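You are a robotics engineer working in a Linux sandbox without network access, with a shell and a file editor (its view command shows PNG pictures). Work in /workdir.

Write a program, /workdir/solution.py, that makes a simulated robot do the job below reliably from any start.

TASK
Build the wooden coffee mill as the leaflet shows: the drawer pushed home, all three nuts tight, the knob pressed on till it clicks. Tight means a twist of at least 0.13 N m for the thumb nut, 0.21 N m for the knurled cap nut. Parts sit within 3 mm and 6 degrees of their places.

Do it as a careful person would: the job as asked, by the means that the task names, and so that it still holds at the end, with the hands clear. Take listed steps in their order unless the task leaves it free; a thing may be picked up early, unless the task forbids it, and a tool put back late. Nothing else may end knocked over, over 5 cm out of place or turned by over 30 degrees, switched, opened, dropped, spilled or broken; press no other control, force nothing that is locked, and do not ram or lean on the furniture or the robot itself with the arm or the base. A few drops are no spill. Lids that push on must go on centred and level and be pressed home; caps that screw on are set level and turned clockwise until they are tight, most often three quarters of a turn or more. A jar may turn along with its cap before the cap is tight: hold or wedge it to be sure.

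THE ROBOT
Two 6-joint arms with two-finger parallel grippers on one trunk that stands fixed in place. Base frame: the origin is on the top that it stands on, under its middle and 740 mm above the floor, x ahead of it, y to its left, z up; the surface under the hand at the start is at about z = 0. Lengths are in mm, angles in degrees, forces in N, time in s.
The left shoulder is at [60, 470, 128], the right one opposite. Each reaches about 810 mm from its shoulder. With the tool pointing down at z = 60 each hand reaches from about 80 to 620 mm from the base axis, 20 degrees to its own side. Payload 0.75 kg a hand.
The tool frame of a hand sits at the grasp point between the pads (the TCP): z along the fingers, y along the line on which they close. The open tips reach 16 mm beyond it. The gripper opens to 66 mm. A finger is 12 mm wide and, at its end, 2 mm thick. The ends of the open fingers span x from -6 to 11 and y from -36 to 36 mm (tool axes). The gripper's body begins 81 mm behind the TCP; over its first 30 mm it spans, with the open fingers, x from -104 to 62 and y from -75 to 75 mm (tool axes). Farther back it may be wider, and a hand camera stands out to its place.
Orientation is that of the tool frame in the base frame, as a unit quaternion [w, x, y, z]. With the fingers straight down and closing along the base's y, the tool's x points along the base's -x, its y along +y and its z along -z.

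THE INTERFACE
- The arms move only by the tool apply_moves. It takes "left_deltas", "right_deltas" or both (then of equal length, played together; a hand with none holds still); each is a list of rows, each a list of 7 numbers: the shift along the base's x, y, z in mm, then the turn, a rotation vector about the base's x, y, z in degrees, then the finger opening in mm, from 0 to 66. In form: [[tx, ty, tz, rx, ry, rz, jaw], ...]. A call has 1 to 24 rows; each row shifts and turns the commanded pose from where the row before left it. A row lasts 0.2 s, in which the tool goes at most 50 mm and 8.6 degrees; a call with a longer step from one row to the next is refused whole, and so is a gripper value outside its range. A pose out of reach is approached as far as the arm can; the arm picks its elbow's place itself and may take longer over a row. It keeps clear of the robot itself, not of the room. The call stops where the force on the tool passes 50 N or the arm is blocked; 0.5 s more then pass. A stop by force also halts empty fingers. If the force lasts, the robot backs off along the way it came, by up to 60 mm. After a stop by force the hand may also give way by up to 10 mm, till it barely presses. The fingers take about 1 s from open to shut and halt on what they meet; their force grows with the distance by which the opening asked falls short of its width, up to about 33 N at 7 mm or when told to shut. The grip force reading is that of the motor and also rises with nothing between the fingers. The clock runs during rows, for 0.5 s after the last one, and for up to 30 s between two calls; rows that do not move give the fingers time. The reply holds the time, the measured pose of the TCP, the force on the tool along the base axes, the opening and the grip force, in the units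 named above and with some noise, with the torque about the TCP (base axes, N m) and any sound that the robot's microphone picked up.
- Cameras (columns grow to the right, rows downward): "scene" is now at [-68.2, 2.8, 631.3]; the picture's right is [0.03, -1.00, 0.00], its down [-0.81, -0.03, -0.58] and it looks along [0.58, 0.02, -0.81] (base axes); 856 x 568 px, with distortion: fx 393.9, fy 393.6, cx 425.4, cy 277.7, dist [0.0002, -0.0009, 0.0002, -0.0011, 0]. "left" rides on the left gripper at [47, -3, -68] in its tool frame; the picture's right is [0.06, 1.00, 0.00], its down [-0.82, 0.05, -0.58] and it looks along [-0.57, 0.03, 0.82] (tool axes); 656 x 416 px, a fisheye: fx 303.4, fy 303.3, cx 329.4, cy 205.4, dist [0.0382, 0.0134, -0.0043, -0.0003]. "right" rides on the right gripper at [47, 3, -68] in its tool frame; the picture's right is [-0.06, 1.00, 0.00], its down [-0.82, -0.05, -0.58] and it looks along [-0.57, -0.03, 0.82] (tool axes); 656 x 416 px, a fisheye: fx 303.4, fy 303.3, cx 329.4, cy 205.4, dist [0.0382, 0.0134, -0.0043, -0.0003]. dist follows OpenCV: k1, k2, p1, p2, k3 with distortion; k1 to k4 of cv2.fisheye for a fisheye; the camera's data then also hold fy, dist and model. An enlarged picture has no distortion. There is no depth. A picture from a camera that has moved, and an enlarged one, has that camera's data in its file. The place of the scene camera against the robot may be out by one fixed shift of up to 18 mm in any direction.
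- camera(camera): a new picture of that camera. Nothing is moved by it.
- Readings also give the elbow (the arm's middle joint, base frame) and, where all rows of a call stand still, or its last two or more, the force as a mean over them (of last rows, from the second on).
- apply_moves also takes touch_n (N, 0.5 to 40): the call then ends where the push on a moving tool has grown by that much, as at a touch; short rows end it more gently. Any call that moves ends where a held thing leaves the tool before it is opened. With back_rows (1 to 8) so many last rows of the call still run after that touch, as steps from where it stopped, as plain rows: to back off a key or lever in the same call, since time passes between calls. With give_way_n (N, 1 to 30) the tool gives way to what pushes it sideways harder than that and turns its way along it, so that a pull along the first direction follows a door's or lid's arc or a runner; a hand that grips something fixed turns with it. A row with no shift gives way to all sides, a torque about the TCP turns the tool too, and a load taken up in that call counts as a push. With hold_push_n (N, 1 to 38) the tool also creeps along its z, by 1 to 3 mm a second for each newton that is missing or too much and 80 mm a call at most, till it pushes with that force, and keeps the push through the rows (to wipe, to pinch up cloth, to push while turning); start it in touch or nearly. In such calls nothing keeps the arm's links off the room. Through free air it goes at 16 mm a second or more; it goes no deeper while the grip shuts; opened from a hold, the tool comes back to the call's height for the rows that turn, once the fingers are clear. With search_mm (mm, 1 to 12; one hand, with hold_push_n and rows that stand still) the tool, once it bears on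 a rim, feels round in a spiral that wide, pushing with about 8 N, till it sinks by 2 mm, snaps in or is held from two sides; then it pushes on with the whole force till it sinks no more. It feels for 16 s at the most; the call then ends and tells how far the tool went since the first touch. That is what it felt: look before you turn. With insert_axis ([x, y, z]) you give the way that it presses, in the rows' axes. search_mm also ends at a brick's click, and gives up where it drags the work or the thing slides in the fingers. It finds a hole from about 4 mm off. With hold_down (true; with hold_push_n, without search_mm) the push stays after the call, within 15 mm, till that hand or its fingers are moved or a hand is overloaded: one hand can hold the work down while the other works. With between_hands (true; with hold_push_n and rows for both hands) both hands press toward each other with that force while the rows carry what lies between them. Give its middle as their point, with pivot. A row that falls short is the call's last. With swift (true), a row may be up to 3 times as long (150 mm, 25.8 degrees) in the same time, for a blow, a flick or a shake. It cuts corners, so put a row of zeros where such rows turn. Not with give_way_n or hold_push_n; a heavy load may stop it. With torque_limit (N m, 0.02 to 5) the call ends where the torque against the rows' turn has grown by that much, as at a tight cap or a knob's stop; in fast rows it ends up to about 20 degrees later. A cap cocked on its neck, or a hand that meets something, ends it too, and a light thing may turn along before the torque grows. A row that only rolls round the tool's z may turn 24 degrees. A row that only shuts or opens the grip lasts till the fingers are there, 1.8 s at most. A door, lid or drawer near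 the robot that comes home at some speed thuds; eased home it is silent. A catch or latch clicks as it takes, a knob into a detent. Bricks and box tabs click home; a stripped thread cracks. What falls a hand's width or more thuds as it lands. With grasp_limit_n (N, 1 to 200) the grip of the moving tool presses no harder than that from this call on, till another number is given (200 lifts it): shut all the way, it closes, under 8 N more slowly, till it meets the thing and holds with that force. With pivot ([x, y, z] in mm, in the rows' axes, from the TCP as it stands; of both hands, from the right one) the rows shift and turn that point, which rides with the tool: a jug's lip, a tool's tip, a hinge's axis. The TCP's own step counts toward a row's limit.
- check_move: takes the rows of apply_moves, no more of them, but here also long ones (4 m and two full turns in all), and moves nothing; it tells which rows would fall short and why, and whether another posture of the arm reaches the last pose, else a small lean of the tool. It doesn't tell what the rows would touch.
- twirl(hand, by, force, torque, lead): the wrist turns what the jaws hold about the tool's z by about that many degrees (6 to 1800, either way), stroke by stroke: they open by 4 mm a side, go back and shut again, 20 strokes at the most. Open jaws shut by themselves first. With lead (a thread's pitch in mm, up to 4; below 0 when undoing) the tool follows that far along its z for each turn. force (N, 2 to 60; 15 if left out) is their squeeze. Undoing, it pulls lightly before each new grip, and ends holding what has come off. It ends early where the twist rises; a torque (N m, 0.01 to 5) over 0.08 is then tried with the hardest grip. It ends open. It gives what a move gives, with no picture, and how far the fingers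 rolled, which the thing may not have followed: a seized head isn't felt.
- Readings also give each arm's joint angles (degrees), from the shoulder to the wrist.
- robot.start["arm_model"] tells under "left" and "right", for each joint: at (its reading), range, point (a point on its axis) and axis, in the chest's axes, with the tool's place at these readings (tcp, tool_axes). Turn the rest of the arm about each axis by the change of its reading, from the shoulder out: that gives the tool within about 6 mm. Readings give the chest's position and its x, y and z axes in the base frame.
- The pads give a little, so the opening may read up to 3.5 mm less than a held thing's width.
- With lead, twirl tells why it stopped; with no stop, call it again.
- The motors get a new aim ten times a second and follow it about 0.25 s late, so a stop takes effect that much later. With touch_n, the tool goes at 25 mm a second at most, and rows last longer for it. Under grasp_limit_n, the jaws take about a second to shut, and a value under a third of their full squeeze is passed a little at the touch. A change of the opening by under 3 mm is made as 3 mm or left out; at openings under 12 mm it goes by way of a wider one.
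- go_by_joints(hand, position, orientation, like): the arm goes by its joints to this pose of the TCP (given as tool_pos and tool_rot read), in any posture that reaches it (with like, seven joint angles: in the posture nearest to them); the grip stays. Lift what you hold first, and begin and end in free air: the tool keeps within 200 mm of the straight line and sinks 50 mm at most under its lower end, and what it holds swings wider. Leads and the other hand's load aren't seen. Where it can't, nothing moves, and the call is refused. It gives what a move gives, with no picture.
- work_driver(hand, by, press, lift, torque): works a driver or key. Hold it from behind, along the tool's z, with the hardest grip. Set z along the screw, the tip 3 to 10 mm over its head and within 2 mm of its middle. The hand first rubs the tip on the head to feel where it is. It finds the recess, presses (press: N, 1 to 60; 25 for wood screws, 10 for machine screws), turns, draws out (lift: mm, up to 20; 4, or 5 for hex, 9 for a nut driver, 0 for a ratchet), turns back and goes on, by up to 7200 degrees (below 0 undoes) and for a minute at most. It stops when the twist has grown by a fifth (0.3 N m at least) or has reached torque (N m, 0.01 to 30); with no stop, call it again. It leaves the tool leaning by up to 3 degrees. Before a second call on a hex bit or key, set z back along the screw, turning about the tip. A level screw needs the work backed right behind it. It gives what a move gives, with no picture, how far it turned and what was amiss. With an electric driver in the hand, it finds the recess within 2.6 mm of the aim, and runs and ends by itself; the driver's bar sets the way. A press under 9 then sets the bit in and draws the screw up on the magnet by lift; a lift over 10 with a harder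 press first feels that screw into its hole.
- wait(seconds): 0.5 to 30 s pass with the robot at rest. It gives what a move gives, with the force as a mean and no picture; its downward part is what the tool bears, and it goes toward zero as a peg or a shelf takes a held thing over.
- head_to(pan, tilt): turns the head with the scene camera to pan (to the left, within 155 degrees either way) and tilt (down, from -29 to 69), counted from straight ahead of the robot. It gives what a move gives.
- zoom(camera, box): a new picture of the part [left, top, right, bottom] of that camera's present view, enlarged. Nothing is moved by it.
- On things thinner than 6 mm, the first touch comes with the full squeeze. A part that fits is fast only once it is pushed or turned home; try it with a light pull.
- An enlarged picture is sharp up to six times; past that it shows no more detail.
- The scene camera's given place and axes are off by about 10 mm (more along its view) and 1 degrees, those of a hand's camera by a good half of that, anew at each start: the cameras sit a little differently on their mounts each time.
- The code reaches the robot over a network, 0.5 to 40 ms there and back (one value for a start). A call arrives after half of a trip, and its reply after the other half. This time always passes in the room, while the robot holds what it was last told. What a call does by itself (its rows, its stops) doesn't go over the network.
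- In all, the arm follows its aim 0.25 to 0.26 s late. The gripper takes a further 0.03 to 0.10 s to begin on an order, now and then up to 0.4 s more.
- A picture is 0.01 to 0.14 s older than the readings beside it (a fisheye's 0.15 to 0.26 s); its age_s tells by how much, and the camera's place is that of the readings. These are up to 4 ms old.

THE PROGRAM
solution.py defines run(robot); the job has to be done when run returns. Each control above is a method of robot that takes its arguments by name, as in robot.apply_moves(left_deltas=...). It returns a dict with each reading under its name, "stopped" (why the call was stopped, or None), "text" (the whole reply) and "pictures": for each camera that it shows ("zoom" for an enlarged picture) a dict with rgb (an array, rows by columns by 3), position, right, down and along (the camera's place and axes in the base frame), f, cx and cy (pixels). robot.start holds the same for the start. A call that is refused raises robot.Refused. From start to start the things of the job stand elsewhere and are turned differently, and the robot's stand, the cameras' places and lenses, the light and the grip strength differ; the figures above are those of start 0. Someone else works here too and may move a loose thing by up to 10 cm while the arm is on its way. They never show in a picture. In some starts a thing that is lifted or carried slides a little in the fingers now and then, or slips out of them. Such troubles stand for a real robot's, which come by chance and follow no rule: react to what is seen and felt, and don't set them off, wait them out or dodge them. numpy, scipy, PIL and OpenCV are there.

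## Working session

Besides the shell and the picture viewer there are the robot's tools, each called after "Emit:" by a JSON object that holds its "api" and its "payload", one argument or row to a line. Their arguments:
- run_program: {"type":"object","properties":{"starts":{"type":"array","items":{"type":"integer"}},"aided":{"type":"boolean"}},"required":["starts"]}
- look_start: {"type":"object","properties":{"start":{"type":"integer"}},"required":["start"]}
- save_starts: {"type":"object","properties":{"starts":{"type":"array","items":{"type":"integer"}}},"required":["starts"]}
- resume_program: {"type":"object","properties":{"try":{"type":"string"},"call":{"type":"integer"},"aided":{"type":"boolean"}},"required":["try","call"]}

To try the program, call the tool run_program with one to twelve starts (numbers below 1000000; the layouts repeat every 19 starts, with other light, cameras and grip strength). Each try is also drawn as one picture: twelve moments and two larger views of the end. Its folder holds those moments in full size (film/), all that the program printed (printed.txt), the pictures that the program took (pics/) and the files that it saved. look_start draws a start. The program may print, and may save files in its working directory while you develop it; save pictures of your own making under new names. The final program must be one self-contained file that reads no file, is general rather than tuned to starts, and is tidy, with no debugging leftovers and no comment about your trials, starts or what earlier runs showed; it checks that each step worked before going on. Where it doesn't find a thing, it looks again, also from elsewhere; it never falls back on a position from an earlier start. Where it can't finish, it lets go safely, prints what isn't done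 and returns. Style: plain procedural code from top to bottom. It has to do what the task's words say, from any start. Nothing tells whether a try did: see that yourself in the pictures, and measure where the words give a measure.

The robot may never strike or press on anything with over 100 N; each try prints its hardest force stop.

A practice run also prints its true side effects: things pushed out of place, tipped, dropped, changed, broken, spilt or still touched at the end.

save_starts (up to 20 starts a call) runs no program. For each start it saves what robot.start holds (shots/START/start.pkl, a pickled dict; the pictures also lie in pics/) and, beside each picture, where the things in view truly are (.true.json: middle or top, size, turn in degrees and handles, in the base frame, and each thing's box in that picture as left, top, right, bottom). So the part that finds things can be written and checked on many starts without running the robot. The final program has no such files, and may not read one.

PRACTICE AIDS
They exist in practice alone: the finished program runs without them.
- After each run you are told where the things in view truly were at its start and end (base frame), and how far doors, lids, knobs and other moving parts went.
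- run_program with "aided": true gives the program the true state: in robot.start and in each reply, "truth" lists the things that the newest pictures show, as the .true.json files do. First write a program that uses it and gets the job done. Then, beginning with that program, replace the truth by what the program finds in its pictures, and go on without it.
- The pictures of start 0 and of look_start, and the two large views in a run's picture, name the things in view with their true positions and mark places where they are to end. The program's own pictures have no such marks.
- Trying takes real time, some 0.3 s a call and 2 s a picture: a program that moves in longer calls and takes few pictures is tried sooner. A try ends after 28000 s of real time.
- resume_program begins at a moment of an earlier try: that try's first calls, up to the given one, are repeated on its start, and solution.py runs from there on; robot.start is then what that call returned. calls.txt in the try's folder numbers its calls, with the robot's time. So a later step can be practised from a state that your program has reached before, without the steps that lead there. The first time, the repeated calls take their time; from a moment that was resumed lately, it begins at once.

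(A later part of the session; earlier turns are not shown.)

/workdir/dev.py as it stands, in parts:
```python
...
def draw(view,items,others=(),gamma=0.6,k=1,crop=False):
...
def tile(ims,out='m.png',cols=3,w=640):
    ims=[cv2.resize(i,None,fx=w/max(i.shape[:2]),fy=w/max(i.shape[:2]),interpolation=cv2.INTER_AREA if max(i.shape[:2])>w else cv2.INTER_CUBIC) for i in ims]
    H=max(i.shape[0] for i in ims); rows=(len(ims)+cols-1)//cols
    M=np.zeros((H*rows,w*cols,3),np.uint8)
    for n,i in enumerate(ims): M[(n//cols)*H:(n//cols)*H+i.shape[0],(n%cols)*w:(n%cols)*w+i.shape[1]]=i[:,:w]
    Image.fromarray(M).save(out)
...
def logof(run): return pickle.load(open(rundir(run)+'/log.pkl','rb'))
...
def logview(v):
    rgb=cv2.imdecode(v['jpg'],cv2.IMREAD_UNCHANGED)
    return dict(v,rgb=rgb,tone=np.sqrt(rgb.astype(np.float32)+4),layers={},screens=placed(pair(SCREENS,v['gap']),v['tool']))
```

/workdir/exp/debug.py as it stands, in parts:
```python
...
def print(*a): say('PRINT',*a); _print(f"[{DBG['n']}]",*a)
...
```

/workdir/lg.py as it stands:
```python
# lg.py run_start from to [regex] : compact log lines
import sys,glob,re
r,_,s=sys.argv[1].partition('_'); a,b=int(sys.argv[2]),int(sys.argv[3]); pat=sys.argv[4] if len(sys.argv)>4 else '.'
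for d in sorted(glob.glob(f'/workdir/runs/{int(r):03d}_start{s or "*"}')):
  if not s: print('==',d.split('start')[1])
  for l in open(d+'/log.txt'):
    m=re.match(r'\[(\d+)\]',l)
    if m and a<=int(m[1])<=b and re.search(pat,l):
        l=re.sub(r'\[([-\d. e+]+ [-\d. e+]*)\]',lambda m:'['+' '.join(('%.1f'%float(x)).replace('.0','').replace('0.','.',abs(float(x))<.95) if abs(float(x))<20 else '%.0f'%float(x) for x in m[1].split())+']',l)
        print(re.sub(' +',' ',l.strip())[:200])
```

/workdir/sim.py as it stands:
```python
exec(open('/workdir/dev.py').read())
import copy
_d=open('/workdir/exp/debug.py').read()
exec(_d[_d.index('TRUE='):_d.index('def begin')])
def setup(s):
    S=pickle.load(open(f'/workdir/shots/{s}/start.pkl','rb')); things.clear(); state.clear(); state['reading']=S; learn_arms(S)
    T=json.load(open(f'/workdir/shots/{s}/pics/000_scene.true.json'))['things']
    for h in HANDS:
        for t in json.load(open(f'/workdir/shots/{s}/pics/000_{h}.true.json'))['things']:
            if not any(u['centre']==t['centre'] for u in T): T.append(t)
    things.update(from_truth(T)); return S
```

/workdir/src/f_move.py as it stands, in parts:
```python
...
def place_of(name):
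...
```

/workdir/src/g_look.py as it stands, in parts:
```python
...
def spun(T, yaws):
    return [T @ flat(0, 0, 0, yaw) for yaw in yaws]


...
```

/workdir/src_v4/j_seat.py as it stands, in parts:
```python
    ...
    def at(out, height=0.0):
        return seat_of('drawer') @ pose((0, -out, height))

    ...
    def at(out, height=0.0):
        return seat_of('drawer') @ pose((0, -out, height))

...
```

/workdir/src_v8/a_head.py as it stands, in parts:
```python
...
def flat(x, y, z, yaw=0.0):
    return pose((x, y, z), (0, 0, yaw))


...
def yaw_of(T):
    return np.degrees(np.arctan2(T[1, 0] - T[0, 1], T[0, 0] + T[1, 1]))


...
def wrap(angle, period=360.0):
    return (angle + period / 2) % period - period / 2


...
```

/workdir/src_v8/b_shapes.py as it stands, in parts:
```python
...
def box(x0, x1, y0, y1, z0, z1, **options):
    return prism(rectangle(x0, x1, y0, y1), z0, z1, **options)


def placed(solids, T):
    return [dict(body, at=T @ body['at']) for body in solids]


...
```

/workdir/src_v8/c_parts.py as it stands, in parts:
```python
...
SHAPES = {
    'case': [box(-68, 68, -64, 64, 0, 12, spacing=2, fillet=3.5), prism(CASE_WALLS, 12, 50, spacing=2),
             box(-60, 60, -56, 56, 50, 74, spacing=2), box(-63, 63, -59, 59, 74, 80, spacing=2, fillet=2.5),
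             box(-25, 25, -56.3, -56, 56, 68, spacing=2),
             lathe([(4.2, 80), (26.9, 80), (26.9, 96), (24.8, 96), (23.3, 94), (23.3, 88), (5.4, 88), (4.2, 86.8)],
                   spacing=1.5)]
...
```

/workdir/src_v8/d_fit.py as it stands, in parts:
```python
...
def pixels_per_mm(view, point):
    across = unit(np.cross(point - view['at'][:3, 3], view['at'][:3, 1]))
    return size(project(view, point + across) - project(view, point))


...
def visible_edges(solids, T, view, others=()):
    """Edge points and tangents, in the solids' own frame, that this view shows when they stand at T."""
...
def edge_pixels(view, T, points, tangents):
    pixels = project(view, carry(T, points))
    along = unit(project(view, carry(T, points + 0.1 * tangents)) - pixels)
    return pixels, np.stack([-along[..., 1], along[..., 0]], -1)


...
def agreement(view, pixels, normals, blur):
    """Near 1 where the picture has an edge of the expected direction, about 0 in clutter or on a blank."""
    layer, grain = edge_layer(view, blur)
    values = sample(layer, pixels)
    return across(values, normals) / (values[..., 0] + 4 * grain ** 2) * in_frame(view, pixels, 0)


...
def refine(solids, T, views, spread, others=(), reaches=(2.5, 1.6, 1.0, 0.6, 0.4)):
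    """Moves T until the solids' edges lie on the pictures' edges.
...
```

```bash
cd /workdir; python3 lg.py 32_12 195 275 'move|rel|fit ring|work|=====' | cut -c1-130 | sed -n 1,62p; cat lv.py
```

```text
[195] fit shaft share 0.44 moved [-0 -0 -.1 0 0 .2] 0.8s
[195] fit mix share 0.33 moved [-1.5 -.2 -.7 .1 .2 .1] 1.3s
[196] move left 4 cmd [-1.8 1.1 2.1] got [-1.5 -.1 -3.9] at [197 46 178] F [2.4 -7.8 1.4] gap 11.2
[197] move left 5 cmd [.2 1.1 -2.1] got [.1 .7 -5.9] at [197 47 172] F [5.1 -12.8 1.3] gap 11.2
[198] move left 4 cmd [.1 .3 -.9] got [-.7 .4 -2.8] at [196 48 169] F [4.5 -12.1 .5] gap 11.2
[199] move left 3 cmd [1.8 -1.8 -7.7] got [.2 -.5 -.3] at [196 47 169] F [1.5 -1.9 .3] gap 11.2
[200] move left 3 cmd [.3 -.8 -4.3] got [-.1 .3 -1.3] at [196 47 168] F [-3.1 10.7 -3] gap 11.2
[202] fit shaft share 0.40 moved [-0 -0 0 -0 0 .3] 0.4s
[202] fit mix share 0.37 moved [-.2 .2 -.1 .1 0 -.1] 0.5s
[202] rel [-.3 .2 .1 -0 -0 .5]
[204] move left 3 cmd [0 0 0] got [0 0 0] at [196 47 168] F [.5 -2.3 .4] gap 21.1
[205] move left 6 cmd [.5 1 41] got [.8 -.5 35] at [197 47 203] F [.1 .3 -5.5] gap 21.1
[206] move left 8 cmd [-30 65 47] got [-27 65 55] at [170 112 258] F [1.5 -9.3 3.8] gap 21.1
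[207] move left 3 cmd [0 0 0] got [-.1 .2 -.4] at [170 112 257] F [3 -8.7 4.9] gap 65.7
[209] fit mix share 0.38 moved [-.4 -.2 -1 -.1 0 .2] 0.4s
[209] ===== ring 4.45936181671889 left pitch 15.0
[210] move left 8 cmd [-78 39 -181] got [-79 40 -175] at [91 153 83] F [.8 -1.4 4.9] gap 59.7
[211] fit ring share 0.50 moved [-.3 -.4 1.6 0 .1 8.1] 0.5s
[212] move left 4 cmd [.4 -11.1 -33] got [.6 -10.7 -33] at [92 142 49] F [.2 .3 5] gap 59.7
[213] fit ring share 0.49 moved [.1 -.6 -.6 -.1 .1 -2.1] 0.3s
[214] move left 5 cmd [.6 -3.2 -11.6] got [-.7 -3.9 -10.4] at [91 138 39] F [-1.1 -1 4.1] gap 59.7
[215] move left 5 cmd [1.1 -1.2 -8.2] got [1.5 -1.5 -8.1] at [92 137 31] F [-.7 -2 5] gap 59.7
[216] move left 4 cmd [-.9 -.5 -3] got [.3 .7 -4.4] at [93 137 26] F [0 2 2.8] gap 59.7
[217] move left 3 cmd [0 0 0] got [0 0 0] at [93 137 26] F [-.9 1 3.8] gap 45.2 {'grasp_limit_n': 200}
[218] move left 5 cmd [.3 -5.8 38] got [-.8 -1.6 27] at [92 136 54] F [-.2 -.5 -8.9] gap 45.2
[219] fit ring share 0.43 moved [.8 .1 .4 .2 0 0] 0.5s
[220] move left 15 cmd [105 -76 172] got [102 -83 178] at [194 53 232] F [.6 -3.6 3.3] gap 45.2
[221] move left 4 cmd [1.8 -5.1 -5.1] got [1.8 -4.3 -8.1] at [196 49 224] F [-3.6 10.4 -6.1] gap 45.2
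[223] fit ring share 0.42 moved [-0 -0 -0 -0 -0 -0] 0.3s
[223] fit mix share 0.33 moved [-.4 -.3 -.5 .2 .1 -.3] 0.4s
[224] move left 5 cmd [-2.4 3.7 -23] got [-1.4 1.5 -24] at [194 50 200] F [1.6 -7.8 2.5] gap 45.2
[225] move left 5 cmd [-.1 -1.3 -30] got [.4 .6 -24] at [195 51 176] F [.6 -1.4 2.8] gap 45.2
[226] move left 5 cmd [.7 -.4 -25] got [-.5 -1.5 -24] at [194 50 151] F [.2 -.8 3.5] gap 45.2
[227] move left 5 cmd [.5 1 -13.3] got [-.1 1.6 -13.5] at [194 51 138] F [-.1 -1.6 2.8] gap 45.2
[228] move left 4 cmd [1.2 -.4 -3.8] got [1.7 -.4 -4.3] at [196 51 133] F [.3 -2.5 2.5] gap 45.2
[230] fit ring share 0.46 moved [-0 0 0 0 0 1.1] 0.3s
[230] fit mix share 0.39 moved [-.1 -.1 -.1 -.1 .1 .3] 0.5s
[231] move left 4 cmd [-1.4 .1 -.7] got [-.7 -.2 -3.2] at [195 50 130] F [.9 -4.9 .9] gap 45.2
[232] move left 5 cmd [-.1 .3 -8.5] got [-.8 .4 -5.5] at [194 51 125] F [-.2 -1.6 2.2] gap 45.2
[233] move left 5 cmd [-.1 -.3 -5.9] got [1.4 -1.1 -2.9] at [196 50 122] F [.1 -.9 5.8] gap 45.2
[234] move left 5 cmd [-1.2 1 -5.5] got [.3 -.7 -.3] at [196 49 122] F [1.3 -.3 13] gap 45.2
[236] move left 5 cmd [-3 4.2 -13.7] got [-.1 .2 -0] at [196 49 122] F [-.2 -.2 9.6] gap 45.2
[237] move left 2 cmd [1.1 -2.6 5.4] got [-.4 -.4 .2] at [195 49 122] F [-1.6 6.5 2.9] gap 45.2
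[237] work in 1.5 7.75317796912411
[238] move left 3 cmd [-.6 2 1.6] got [-.4 1.2 .1] at [195 50 122] F [.7 -.2 3] gap 45.2
[238] work in 3 7.803521413799473
[239] move left 2 cmd [-.6 2 .1] got [-1 .4 .1] at [194 50 122] F [2.5 -7.9 4.9] gap 45.2
[239] work in 4.5 7.860582571062849
[240] move left 2 cmd [1 2 0] got [.7 1.8 .2] at [195 52 122] F [2.9 -10.5 5.4] gap 45.2
[240] work in 2 8.006530075596913
[241] move left 2 cmd [.5 -2.6 -.6] got [.6 -.2 -.2] at [195 52 122] F [2.3 -5.2 7.2] gap 45.2
[241] work in 0 7.833371975531918
[242] move left 2 cmd [-.5 -.8 -.7] got [.3 -.7 -.4] at [196 51 121] F [.7 -3.1 7.2] gap 45.2
[242] work in -1.5 7.47726841995258
[243] move left 2 cmd [-.2 -1.8 .4] got [-.3 .2 .1] at [195 51 122] F [-2.1 9.1 1.9] gap 45.2
[243] work in -3 7.588515585198252
[244] move left 2 cmd [-.2 -1.1 -.1] got [-.1 -.5 -.1] at [195 51 122] F [-.2 4.2 5.4] gap 45.2
[244] work in -4.5 7.506872082528247
[245] move left 2 cmd [-.9 2.2 -.6] got [-.8 -1.2 -.1] at [194 50 121] F [2.5 -3.8 8.1] gap 45.2
[245] work in -6 7.436770669887821
[246] move left 2 cmd [.1 3 .3] got [.4 .8 .1] at [195 51 122] F [2.9 -9.4 7.8] gap 45.2
[246] work in -7.5 7.576349977485748
# lv.py run n1 n2 ... : draws logged views with their fits
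exec(open('dev.py').read())
run=sys.argv[1]; ns=[int(a) for a in sys.argv[2:] if a.isdigit()]; raw='raw' in sys.argv
L=logof(run); ims=[]
for v in L['views']:
    if v['n'] in ns:
        V=logview(v); items=[] if raw else [(SHAPES.get(k,SHAPES['case']),T) for k,T,s,T0 in v['fits']]
        im=draw(V,items,k=max(1,900/V['rgb'].shape[1])); cv2.putText(im,str(v['n']),(5,25),0,.8,(255,255,0),2); ims.append(im)
c=1 if len(ims)==1 else 2 if len(ims)<=6 else 3
tile(ims,cols=c,w=1000 if c==1 else 800 if c==2 else 600)
```

```bash
cd /workdir && python3 lg.py 32_12 246 300 'rel|fit ring' | cut -c1-130 | head -8; python3 lv.py 32_12 211 213 230 254 255
```

```text
[254] fit ring share 0.47 moved [-.1 .2 .1 .3 .2 -1.6] 0.7s
[254] rel [.3 1.5 7.2 .4 -.1 5.7]
[257] fit ring share 0.42 moved [.1 -.1 -.1 -.1 -.1 -1] 0.3s
[283] fit ring share 0.47 moved [-0 0 0 .1 .1 .9] 0.3s
[283] rel [2.5 .6 7.3 -0 .1 7.9]
[286] fit ring share 0.42 moved [0 -0 -0 -0 -.1 2] 0.3s
```

View /workdir/m.png

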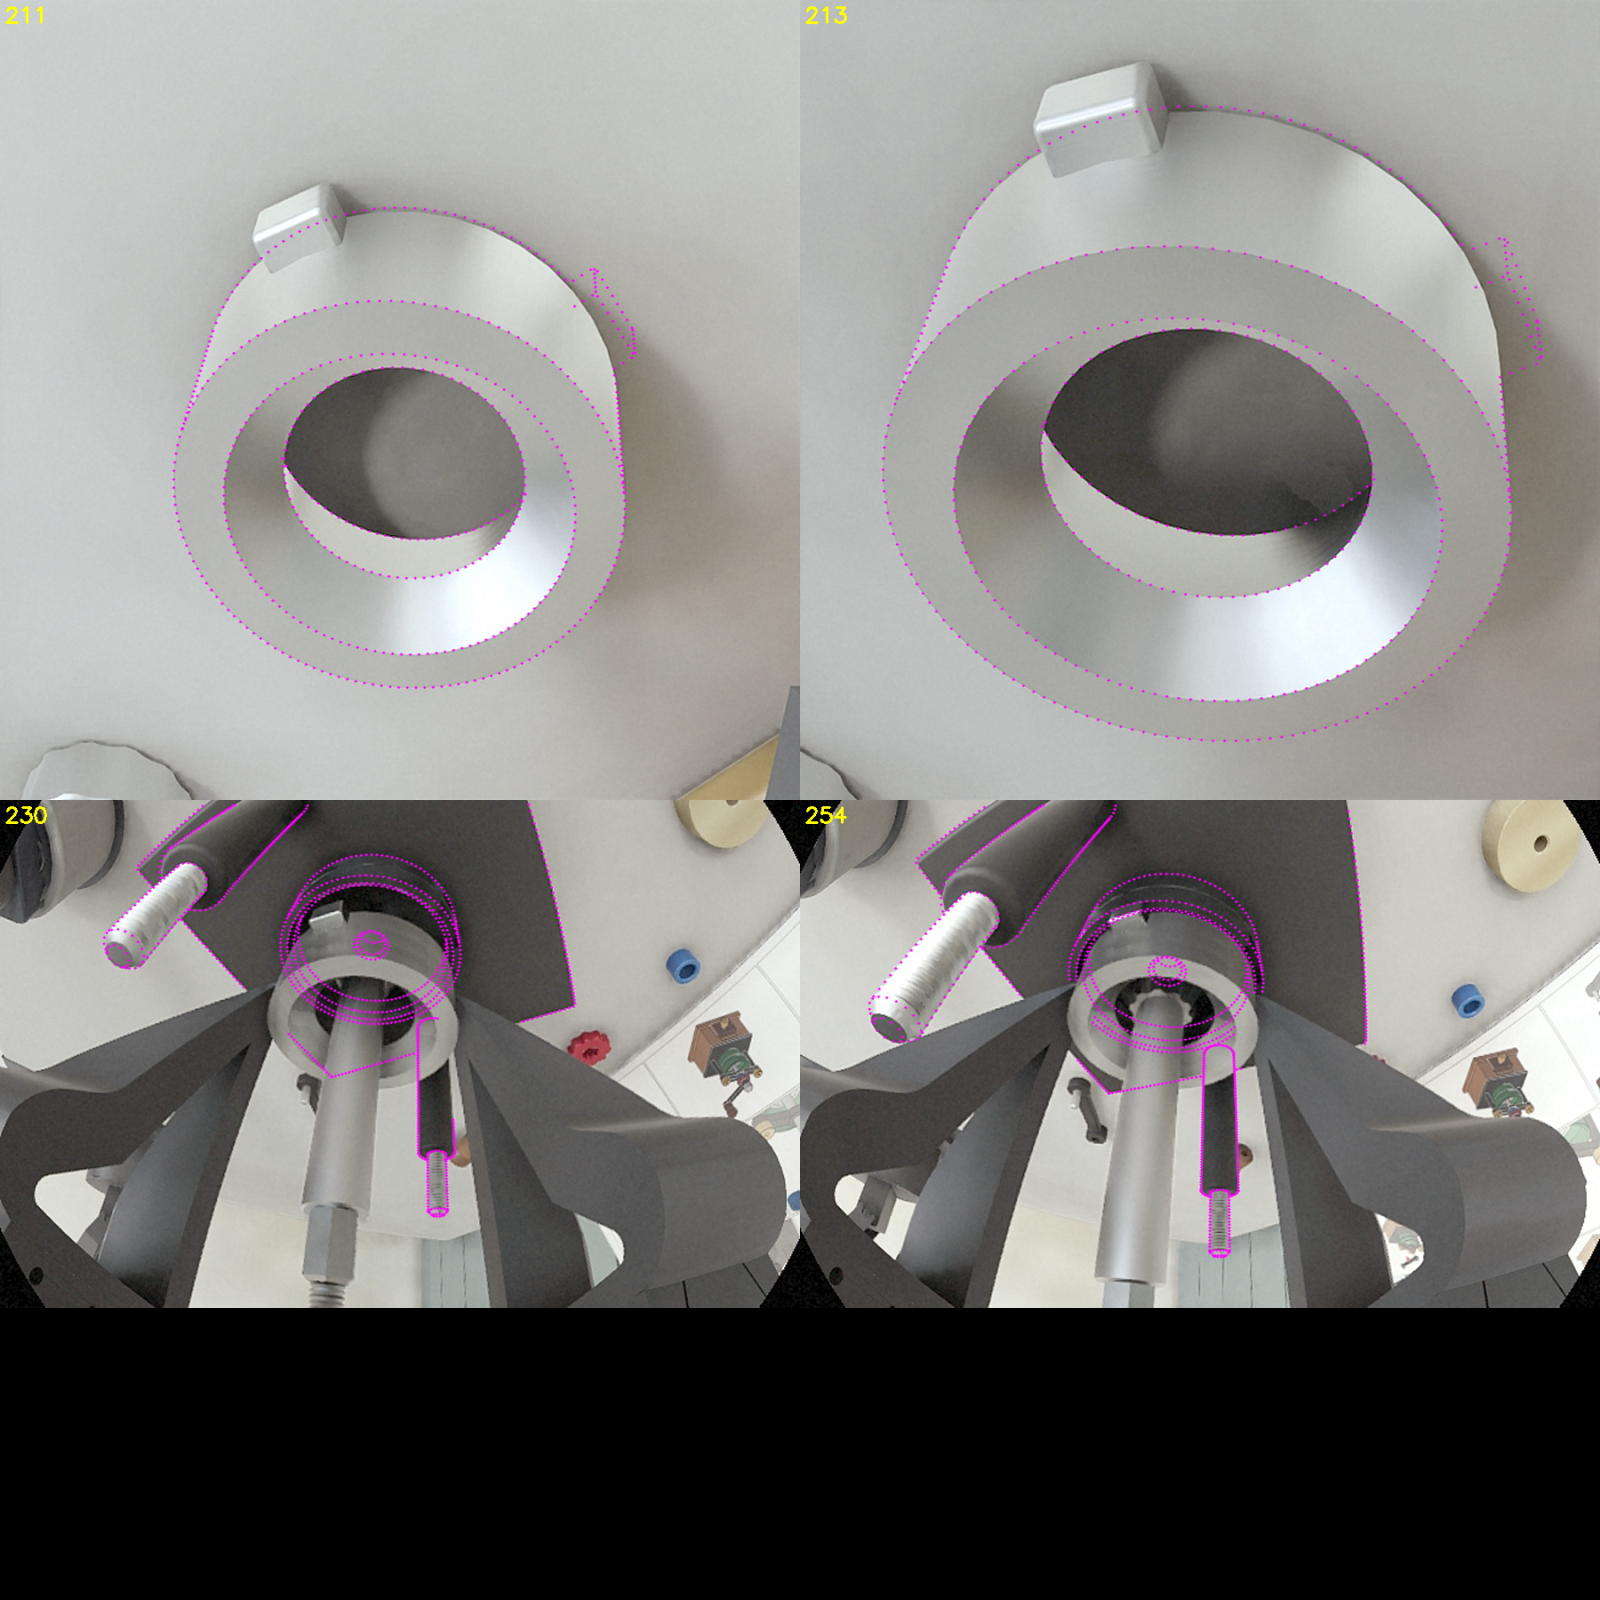

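```bash
cd /workdir && sed -n 1,140p src/d_fit.py | sed -n 45,140p; cat > t.py <<'EOF'
exec(open('sim.py').read())
def lugfit(at,view,others):
    body,*lugs=SHAPES['ring']; others=others+placed([body],at); sc=pixels_per_mm(view,at[:3,3]); S=[]
    ys=np.arange(-90,90,2.)
    for T in spun(at,ys):
        p,t=visible_edges(lugs,T,view,others)
        S.append((agreement(view,*edge_pixels(view,T,p,t),0.5*sc)-0.5).sum()/np.sqrt(len(p)+20) if len(p) else 0)
    S=np.array(S); i=S.argmax(); return ys[i],S[i],S[np.abs(wrap(ys-ys[i],180))>8].max()
for s in (3,4,7,8,9,11,12,13):
    setup(1007+s); ty=yaw_of(place_of('ring')); L=logof(f'32_{s}'); o=[]
    for v in [v for v in L['views'] if any(f[0]=='ring' for f in v['fits'])][:6]:
        k,T,sh,T0=[f for f in v['fits'] if f[0]=='ring'][0]
        if sh<.2: continue
        V=logview(v); y,a,b=lugfit(T,V,[]); o.append(f"{v['n']}{v['hand'][0]} {y:.0f} e{wrap(yaw_of(T)+y-ty,180):.0f} {a:.1f}/{b:.1f}")
    print(s,' | '.join(o))
EOF
python3 t.py
```

```text
def sample(image, pixels):
    """The image's values at these places."""
    places = pixels.reshape(-1, 2).astype(np.float32)
    padded = np.zeros((len(places) // 1024 + 1, 1024, 2), np.float32)
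    padded.reshape(-1, 2)[:len(places)] = places
    values = cv2.remap(image, padded, None, cv2.INTER_LINEAR, borderMode=cv2.BORDER_REPLICATE)
    return values.reshape(padded.size // 2, -1)[:len(places)].reshape(pixels.shape[:-1] + image.shape[2:])


def edge_layer(view, blur):
    """Per pixel, at this blur: the edge's strength and its doubled direction, and the strength of mere grain."""
    blur = 2 ** (round(2 * np.log2(max(blur, 1.0))) / 2)
    if blur not in view['layers']:
        soft = cv2.GaussianBlur(view['tone'], (0, 0), blur)
        gx, gy = (cv2.Sobel(soft, cv2.CV_32F, dx, 1 - dx, ksize=1) * (blur * 1.25) for dx in (1, 0))
        xx, yy, xy = (gx * gx).mean(2), (gy * gy).mean(2), (gx * gy).mean(2)
        grain = max(0.12, 3.0 * float(np.sqrt(np.percentile((xx + yy)[::3, ::3], 35))))
        view['layers'][blur] = np.dstack([xx + yy, xx - yy, 2 * xy]), grain
    return view['layers'][blur]


def visible_edges(solids, T, view, others=()):
    """Edge points and tangents, in the solids' own frame, that this view shows when they stand at T."""
    eye = view['at'][:3, 3]
    corners, points, tangents, shows = edge_points(solids, carry(inv(T), eye))
    keep = np.flatnonzero(shows & in_frame(view, project(view, carry(T, points))))
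    keep = keep[~hidden(placed(solids, T) + list(others) + view['screens'], carry(T, corners[keep]), eye)]
    return points[keep], tangents[keep]


def edge_pixels(view, T, points, tangents):
    pixels = project(view, carry(T, points))
    along = unit(project(view, carry(T, points + 0.1 * tangents)) - pixels)
    return pixels, np.stack([-along[..., 1], along[..., 0]], -1)


def across(values, normals):
    """From edge_layer's values: the squared strength across the normals less that along the edge."""
    nx, ny = normals[..., 0], normals[..., 1]
    return values[..., 1] * (nx * nx - ny * ny) + values[..., 2] * 2 * nx * ny


def agreement(view, pixels, normals, blur):
    """Near 1 where the picture has an edge of the expected direction, about 0 in clutter or on a blank."""
    layer, grain = edge_layer(view, blur)
    values = sample(layer, pixels)
    return across(values, normals) / (values[..., 0] + 4 * grain ** 2) * in_frame(view, pixels, 0)


def nearest_edges(view, pixels, normals, reach):
    """How far along each normal the likeliest edge lies, and how much it counts."""
    layer, grain = edge_layer(view, reach / 6)
    steps = np.linspace(-1, 1, 25) * max(reach, 3.0)
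    values = sample(layer, pixels[:, None] + steps[:, None] * normals[:, None])
    strength = np.sqrt(np.maximum(across(values, normals[:, None]), 0))
    before, middle, after = strength[:, :-2], strength[:, 1:-1], strength[:, 2:]
    clear = middle ** 2 / (values[:, 1:-1, 0] + grain ** 2)
    merit = ((middle >= before) & (middle > after)) * clear * middle ** 0.3 * np.exp(-2 * (steps[1:-1] / steps[-1]) ** 2)
    pick = np.arange(len(pixels)), merit.argmax(1)
    between = (after[pick] - before[pick]) / (2 * (2 * middle[pick] - before[pick] - after[pick]) + 1e-9)
    weight = (merit[pick] > 0) * clear[pick] ** 2 * middle[pick] / (middle[pick] + 3 * grain)
    return steps[1:-1][pick[1]] + np.clip(between, -1, 1) * (steps[1] - steps[0]), weight


def refine(solids, T, views, spread, others=(), reaches=(2.5, 1.6, 1.0, 0.6, 0.4)):
    """Moves T until the solids' edges lie on the pictures' edges.

    spread says how far each of the six freedoms may lie from T; reaches are the search widths in mm.
    Returns the pose and the share of edge points that found an edge; it is low if those all run one way.
    """
    guess, stiff = T, np.diag(1 / np.array(spread, float) ** 2)
    for reach in reaches:
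        edges = [visible_edges(solids, T, view, others) for view in views]
        for _ in range(3):
            found = []
            for view, (points, tangents) in zip(views, edges):
                if len(points):
                    scale = pixels_per_mm(view, carry(T, points.mean(0)))
                    pixels, normals = edge_pixels(view, T, points, tangents)
                    miss, weight = nearest_edges(view, pixels, normals, reach * scale)
                    moved = [project(view, carry(nudge(T, 0.01 * step), points)) - pixels for step in np.eye(6)]
                    found.append(((np.array(moved) * normals).sum(2).T / 0.01, miss, weight,
                                  np.full(len(miss), max(reach * scale, 3.0) / 3), normals))
            if not found:
                return T, 0.0
            rows, misses, weights, widths, normals = map(np.concatenate, zip(*found))
            step = np.zeros(6)
            for _ in range(4):
                trust = weights / (1 + ((misses - rows @ step) / widths) ** 2) ** 2
                weighted = rows.T * trust / (2 * widths) ** 2
                step = np.linalg.solve(weighted @ rows + stiff, weighted @ misses + stiff @ gap(T, guess))
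            T = nudge(T, step)
    return T, np.sqrt(abs(np.linalg.det(normals.T * trust @ normals)) / max(np.linalg.det(normals.T @ normals), 100))

3 58s 0 e-0 0.1/-0.8 | 287l -6 e-6 -0.9/-1.4 | 289l -4 e-4 -1.3/-1.8 | 295l 0 e1 0.9/-0.8 | 298l 0 e-58 0.4/-0.5 | 305l 0 e-58 -0.8/-1.0
4 59s 0 e51 -1.3/-1.4 | 231l -52 e-6 -1.0/-1.5 | 233l -36 e0 -0.8/-1.6 | 239l -36 e0 0.4/-0.7
7 59s -2 e-1 0.0/-0.6 | 271l 0 e0 -0.3/-0.7 | 273l -2 e-0 -0.9/-1.1
8 
9 57s 0 e1 0.2/-0.1 | 317l -2 e-3 0.4/-1.3 | 319l 0 e-1 0.2/-0.9 | 325l 0 e-2 0.1/-0.6
11 59s 62 e-0 0.3/-0.7 | 242l 64 e0 0.6/-1.0 | 244l 64 e1 -0.5/-1.4 | 250l 64 e1 -0.5/-1.2 | 252l 66 e-10 0.7/-0.4
12 57s 88 e0 -0.4/-1.3 | 211l 80 e1 0.3/-1.5 | 213l 82 e0 0.4/-1.5 | 219l 82 e0 -1.1/-1.3 | 222l 82 e16 0.6/-0.8 | 229l 80 e15 0.1/-1.0
13 91r 18 e-0 0.1/-1.1
```

```bash
cd /workdir && cat > t.py <<'EOF'
exec(open('sim.py').read())
def lugfit(at,view,others):
    body,*lugs=SHAPES['ring']; others=others+placed([body],at); sc=pixels_per_mm(view,at[:3,3]); S=[]
    ys=np.arange(-90,90,2.)
    for T in spun(at,ys):
        p,t=visible_edges(lugs,T,view,others)
        S.append((agreement(view,*edge_pixels(view,T,p,t),0.5*sc)-0.1).sum()/np.sqrt(len(p)+20) if len(p) else 0)
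    S=np.array(S); i=S.argmax(); return ys[i],S[i],S[np.abs(wrap(ys-ys[i],180))>8].max()
ims=[]
for s in (3,4,7,8,9,11,12,13):
    setup(1007+s); ty=yaw_of(place_of('ring')) if 'ring' in things else -3; L=logof(f'32_{s}'); o=[]
    for v in [v for v in L['views'] if any(f[0]=='ring' and f[2]>.2 for f in v['fits'])][:6]:
        k,T,sh,T0=[f for f in v['fits'] if f[0]=='ring'][0]
        V=logview(v); y,a,b=lugfit(T,V,[]); o.append(f"{v['n']}{v['hand'][0]} {y:.0f} e{wrap(yaw_of(T)+y-ty,180):.0f} {a:.1f}/{b:.1f}")
        if (s,v['n']) in((3,289),(4,233),(7,273),(9,319),(11,244),(12,213),(12,219),(4,239),(11,250)):
            T=refine(SHAPES['ring'],T@flat(0,0,0,y),[V],(1,1,1,1,1,3),[],(.8,.5,.3))[0]
            ims.append(draw(V,[(SHAPES['ring'],T)],k=1,crop=True))
    print(s,' | '.join(o))
tile(ims,cols=3,w=450)
EOF
python3 t.py
```

```text
3 58s 0 e-0 2.6/1.9 | 287l -6 e-6 0.7/0.6 | 289l -10 e-10 0.3/0.2 | 295l 0 e1 2.3/0.6 | 298l 0 e-58 1.8/0.9 | 305l 0 e-58 0.6/0.5
4 59s -24 e27 0.9/0.8 | 231l -52 e-6 1.0/0.5 | 233l -36 e0 1.0/0.4 | 239l -36 e0 1.8/0.9 | 242l -36 e54 1.3/1.0 | 249l -38 e54 1.5/0.6
7 59s -2 e-1 2.2/2.1 | 271l 0 e0 2.1/1.4 | 273l -2 e-0 1.0/0.9 | 289s 30 e30 2.0/2.0 | 291l 18 e17 2.0/1.6 | 293l 6 e5 1.1/1.1
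8 138s 0 e1 1.6/0.7 | 145l 18 e1 2.7/1.7 | 321l 18 e0 1.4/0.7 | 323l 18 e1 0.9/0.2 | 329l 18 e0 2.0/0.1 | 331l 18 e-68 3.0/0.6
9 57s 0 e1 2.2/1.8 | 317l -2 e-3 2.4/0.7 | 319l 0 e-1 2.2/0.9 | 325l 0 e-2 2.1/0.8 | 335s 30 e-58 -0.3/-0.3 | 343l 10 e-9 1.0/0.6
11 59s 62 e-0 2.2/1.7 | 242l 64 e0 2.6/0.9 | 244l 64 e1 1.4/0.6 | 250l 64 e1 1.4/0.6 | 252l 66 e-10 2.7/1.5 | 259l 74 e-1 2.2/0.5
12 57s 88 e0 1.9/1.3 | 211l 80 e1 2.3/0.6 | 213l 82 e0 2.4/0.4 | 219l 82 e0 0.9/0.1 | 222l 82 e16 2.6/1.2 | 229l 80 e15 2.1/1.0
13 91r 18 e-0 2.1/0.9 | 376r 18 e-0 1.3/0.4 | 378r 18 e-0 1.0/0.4 | 385r 18 e-1 1.7/-0.0 | 387r 18 e-23 2.6/0.7 | 394r 18 e-21 2.5/0.3
```

View /workdir/m.png

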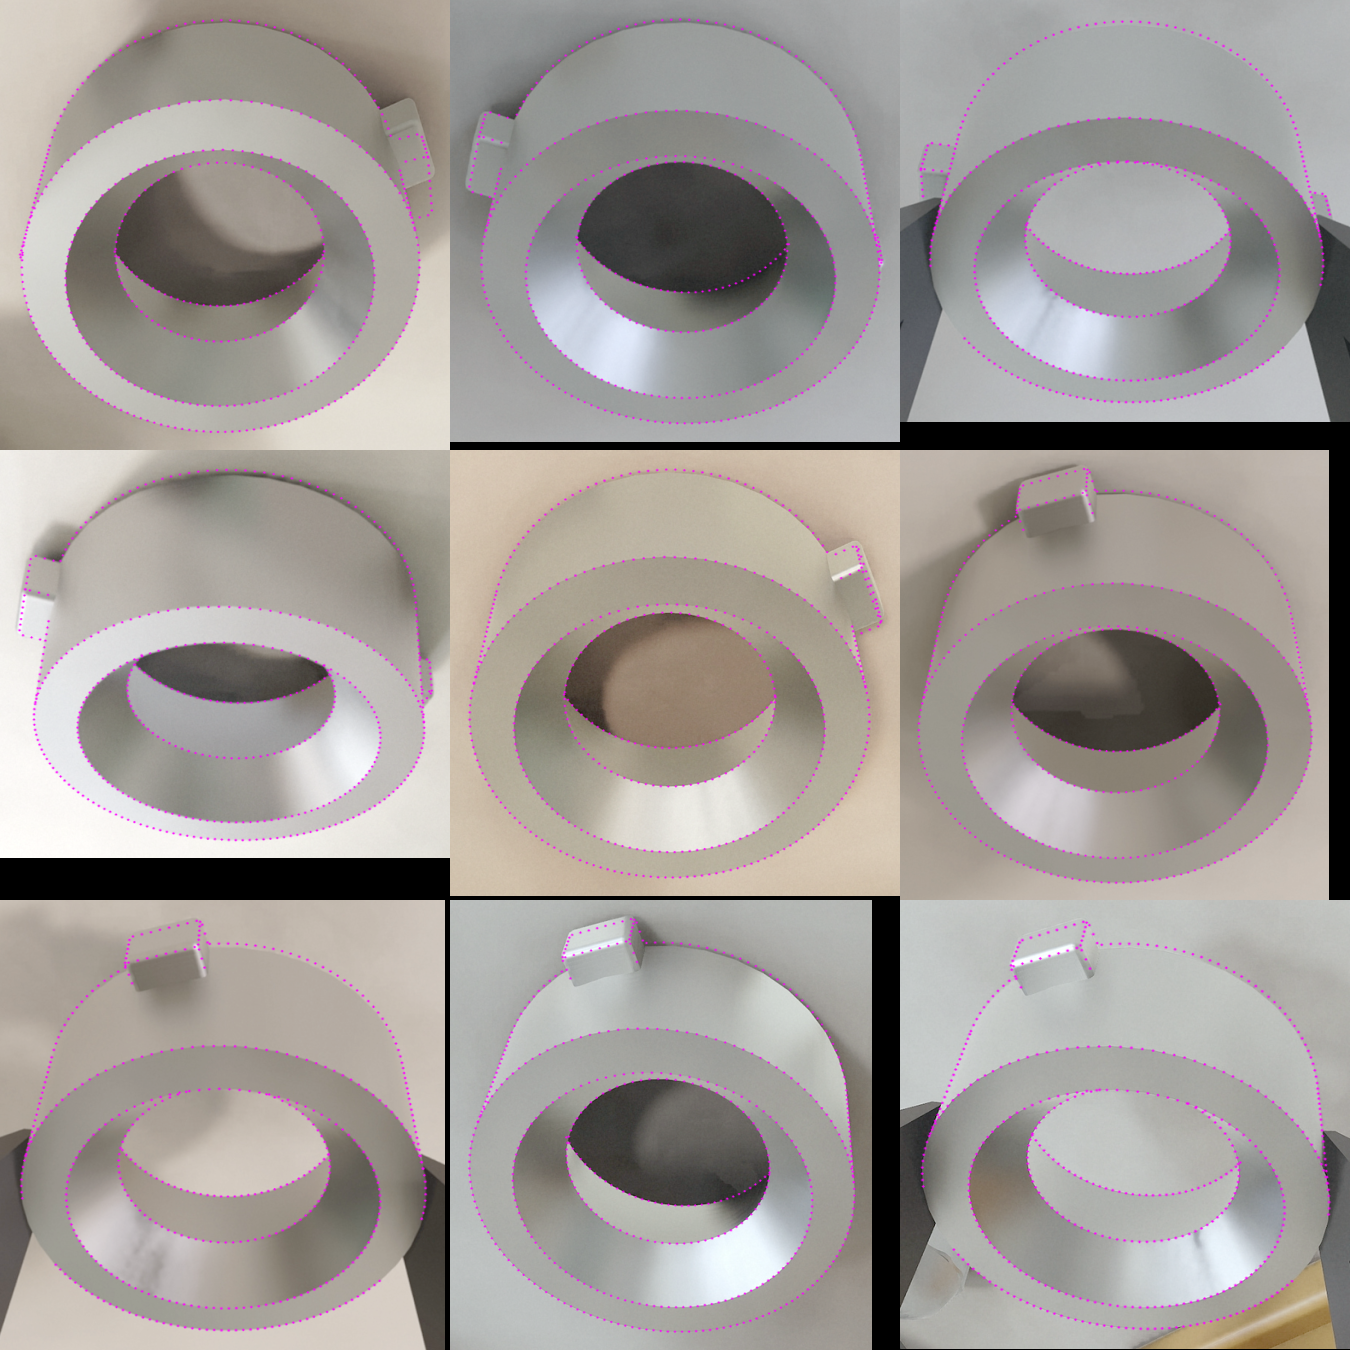

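```bash
cd /workdir && cat > t.py <<'EOF'
exec(open('sim.py').read())
body=SHAPES['ring'][0]
def mk(w,r,z0,z1,f): return [box(-w,w,a,b,z0,z1,fillet=f,spacing=0.5) for a,b in((22,r),(-r,-22))]
def sc(lugs,at,view,ys,blur):
    others=placed([body],at); k=pixels_per_mm(view,at[:3,3]); S=[]
    for T in spun(at,ys):
        p,t=visible_edges(lugs,T,view,others)
        S.append((agreement(view,*edge_pixels(view,T,p,t),blur*k)-0.1).sum()/np.sqrt(len(p)+40) if len(p) else 0)
    return np.array(S)
D=[]
want={3:{287:0,289:0,295:0},4:{231:-46,233:-36,239:-36},7:{271:0,273:-2},8:{321:18,323:18,329:18,331:18},9:{317:0,319:0,325:0},11:{242:64,244:64,250:64,252:66},12:{211:80,213:82,219:82,222:82,229:80},13:{376:18,378:18,385:18,387:18}}
for s in want:
    for v in logof(f'32_{s}')['views']:
        if v['n'] in want[s]: D.append((logview(v),[f for f in v['fits'] if f[0]=='ring'][0][1]@flat(0,0,0,want[s][v['n']])))
def tot(p): l=mk(*p); return np.mean([sc(l,T,V,np.arange(-2,2.1,1),0.3).max() for V,T in D])
p=[4.05,26.1,1,6.6,.5]; best=tot(p); print(best)
for it in range(2):
  for i in range(5):
    for d in(.25,-.25):
        while True:
            q=list(p); q[i]+=d
            if q[4]<0: break
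            t=tot(q)
            if t>best: best,p=t,q
            else: break
  print(p,best,flush=True)
ys=np.arange(-90,90,2.)
for blur in(.35,.5,.8):
    o=[]
    for V,T in D:
        S=sc(mk(*p),T,V,ys,blur); o.append(S[np.abs(ys)<=4].max()-S[np.abs(ys)>6].max())
    print(blur,np.round(o,1))
EOF
python3 t.py
```

```text
2.511643808625671
[3.8, 26.6, 0.75, 6.6, 0.5] 3.348241728449809
[3.8, 26.6, 0.75, 6.6, 0.5] 3.348241728449809
0.35 [2.2 1.4 2.1 2.7 0.8 2.3 1.7 0.1 1.  0.8 3.7 4.1 2.5 2.2 3.3 1.3 1.6 2.  2.5 3.6 3.4 2.4 1.7 3.1 2.1 2.  3.8 3.2]
0.5 [ 1.9  1.   1.8  2.   0.2  2.   1.1 -0.4  0.6  0.9  3.9  3.5  2.8  1.9  3.1  0.9  1.4  1.9  1.4  2.7  2.3  2.   1.2  2.6  1.9  1.5  3.5  2.5]
0.8 [ 1.1  0.6  1.3  1.1 -0.1  0.9  0.1 -0.8 -0.   0.5  3.1  2.4  2.2  1.4  2.9  0.3  0.9  1.5  0.8  2.2  1.9  0.2  0.6  2.1  1.5  0.7  1.3  1.4]
```

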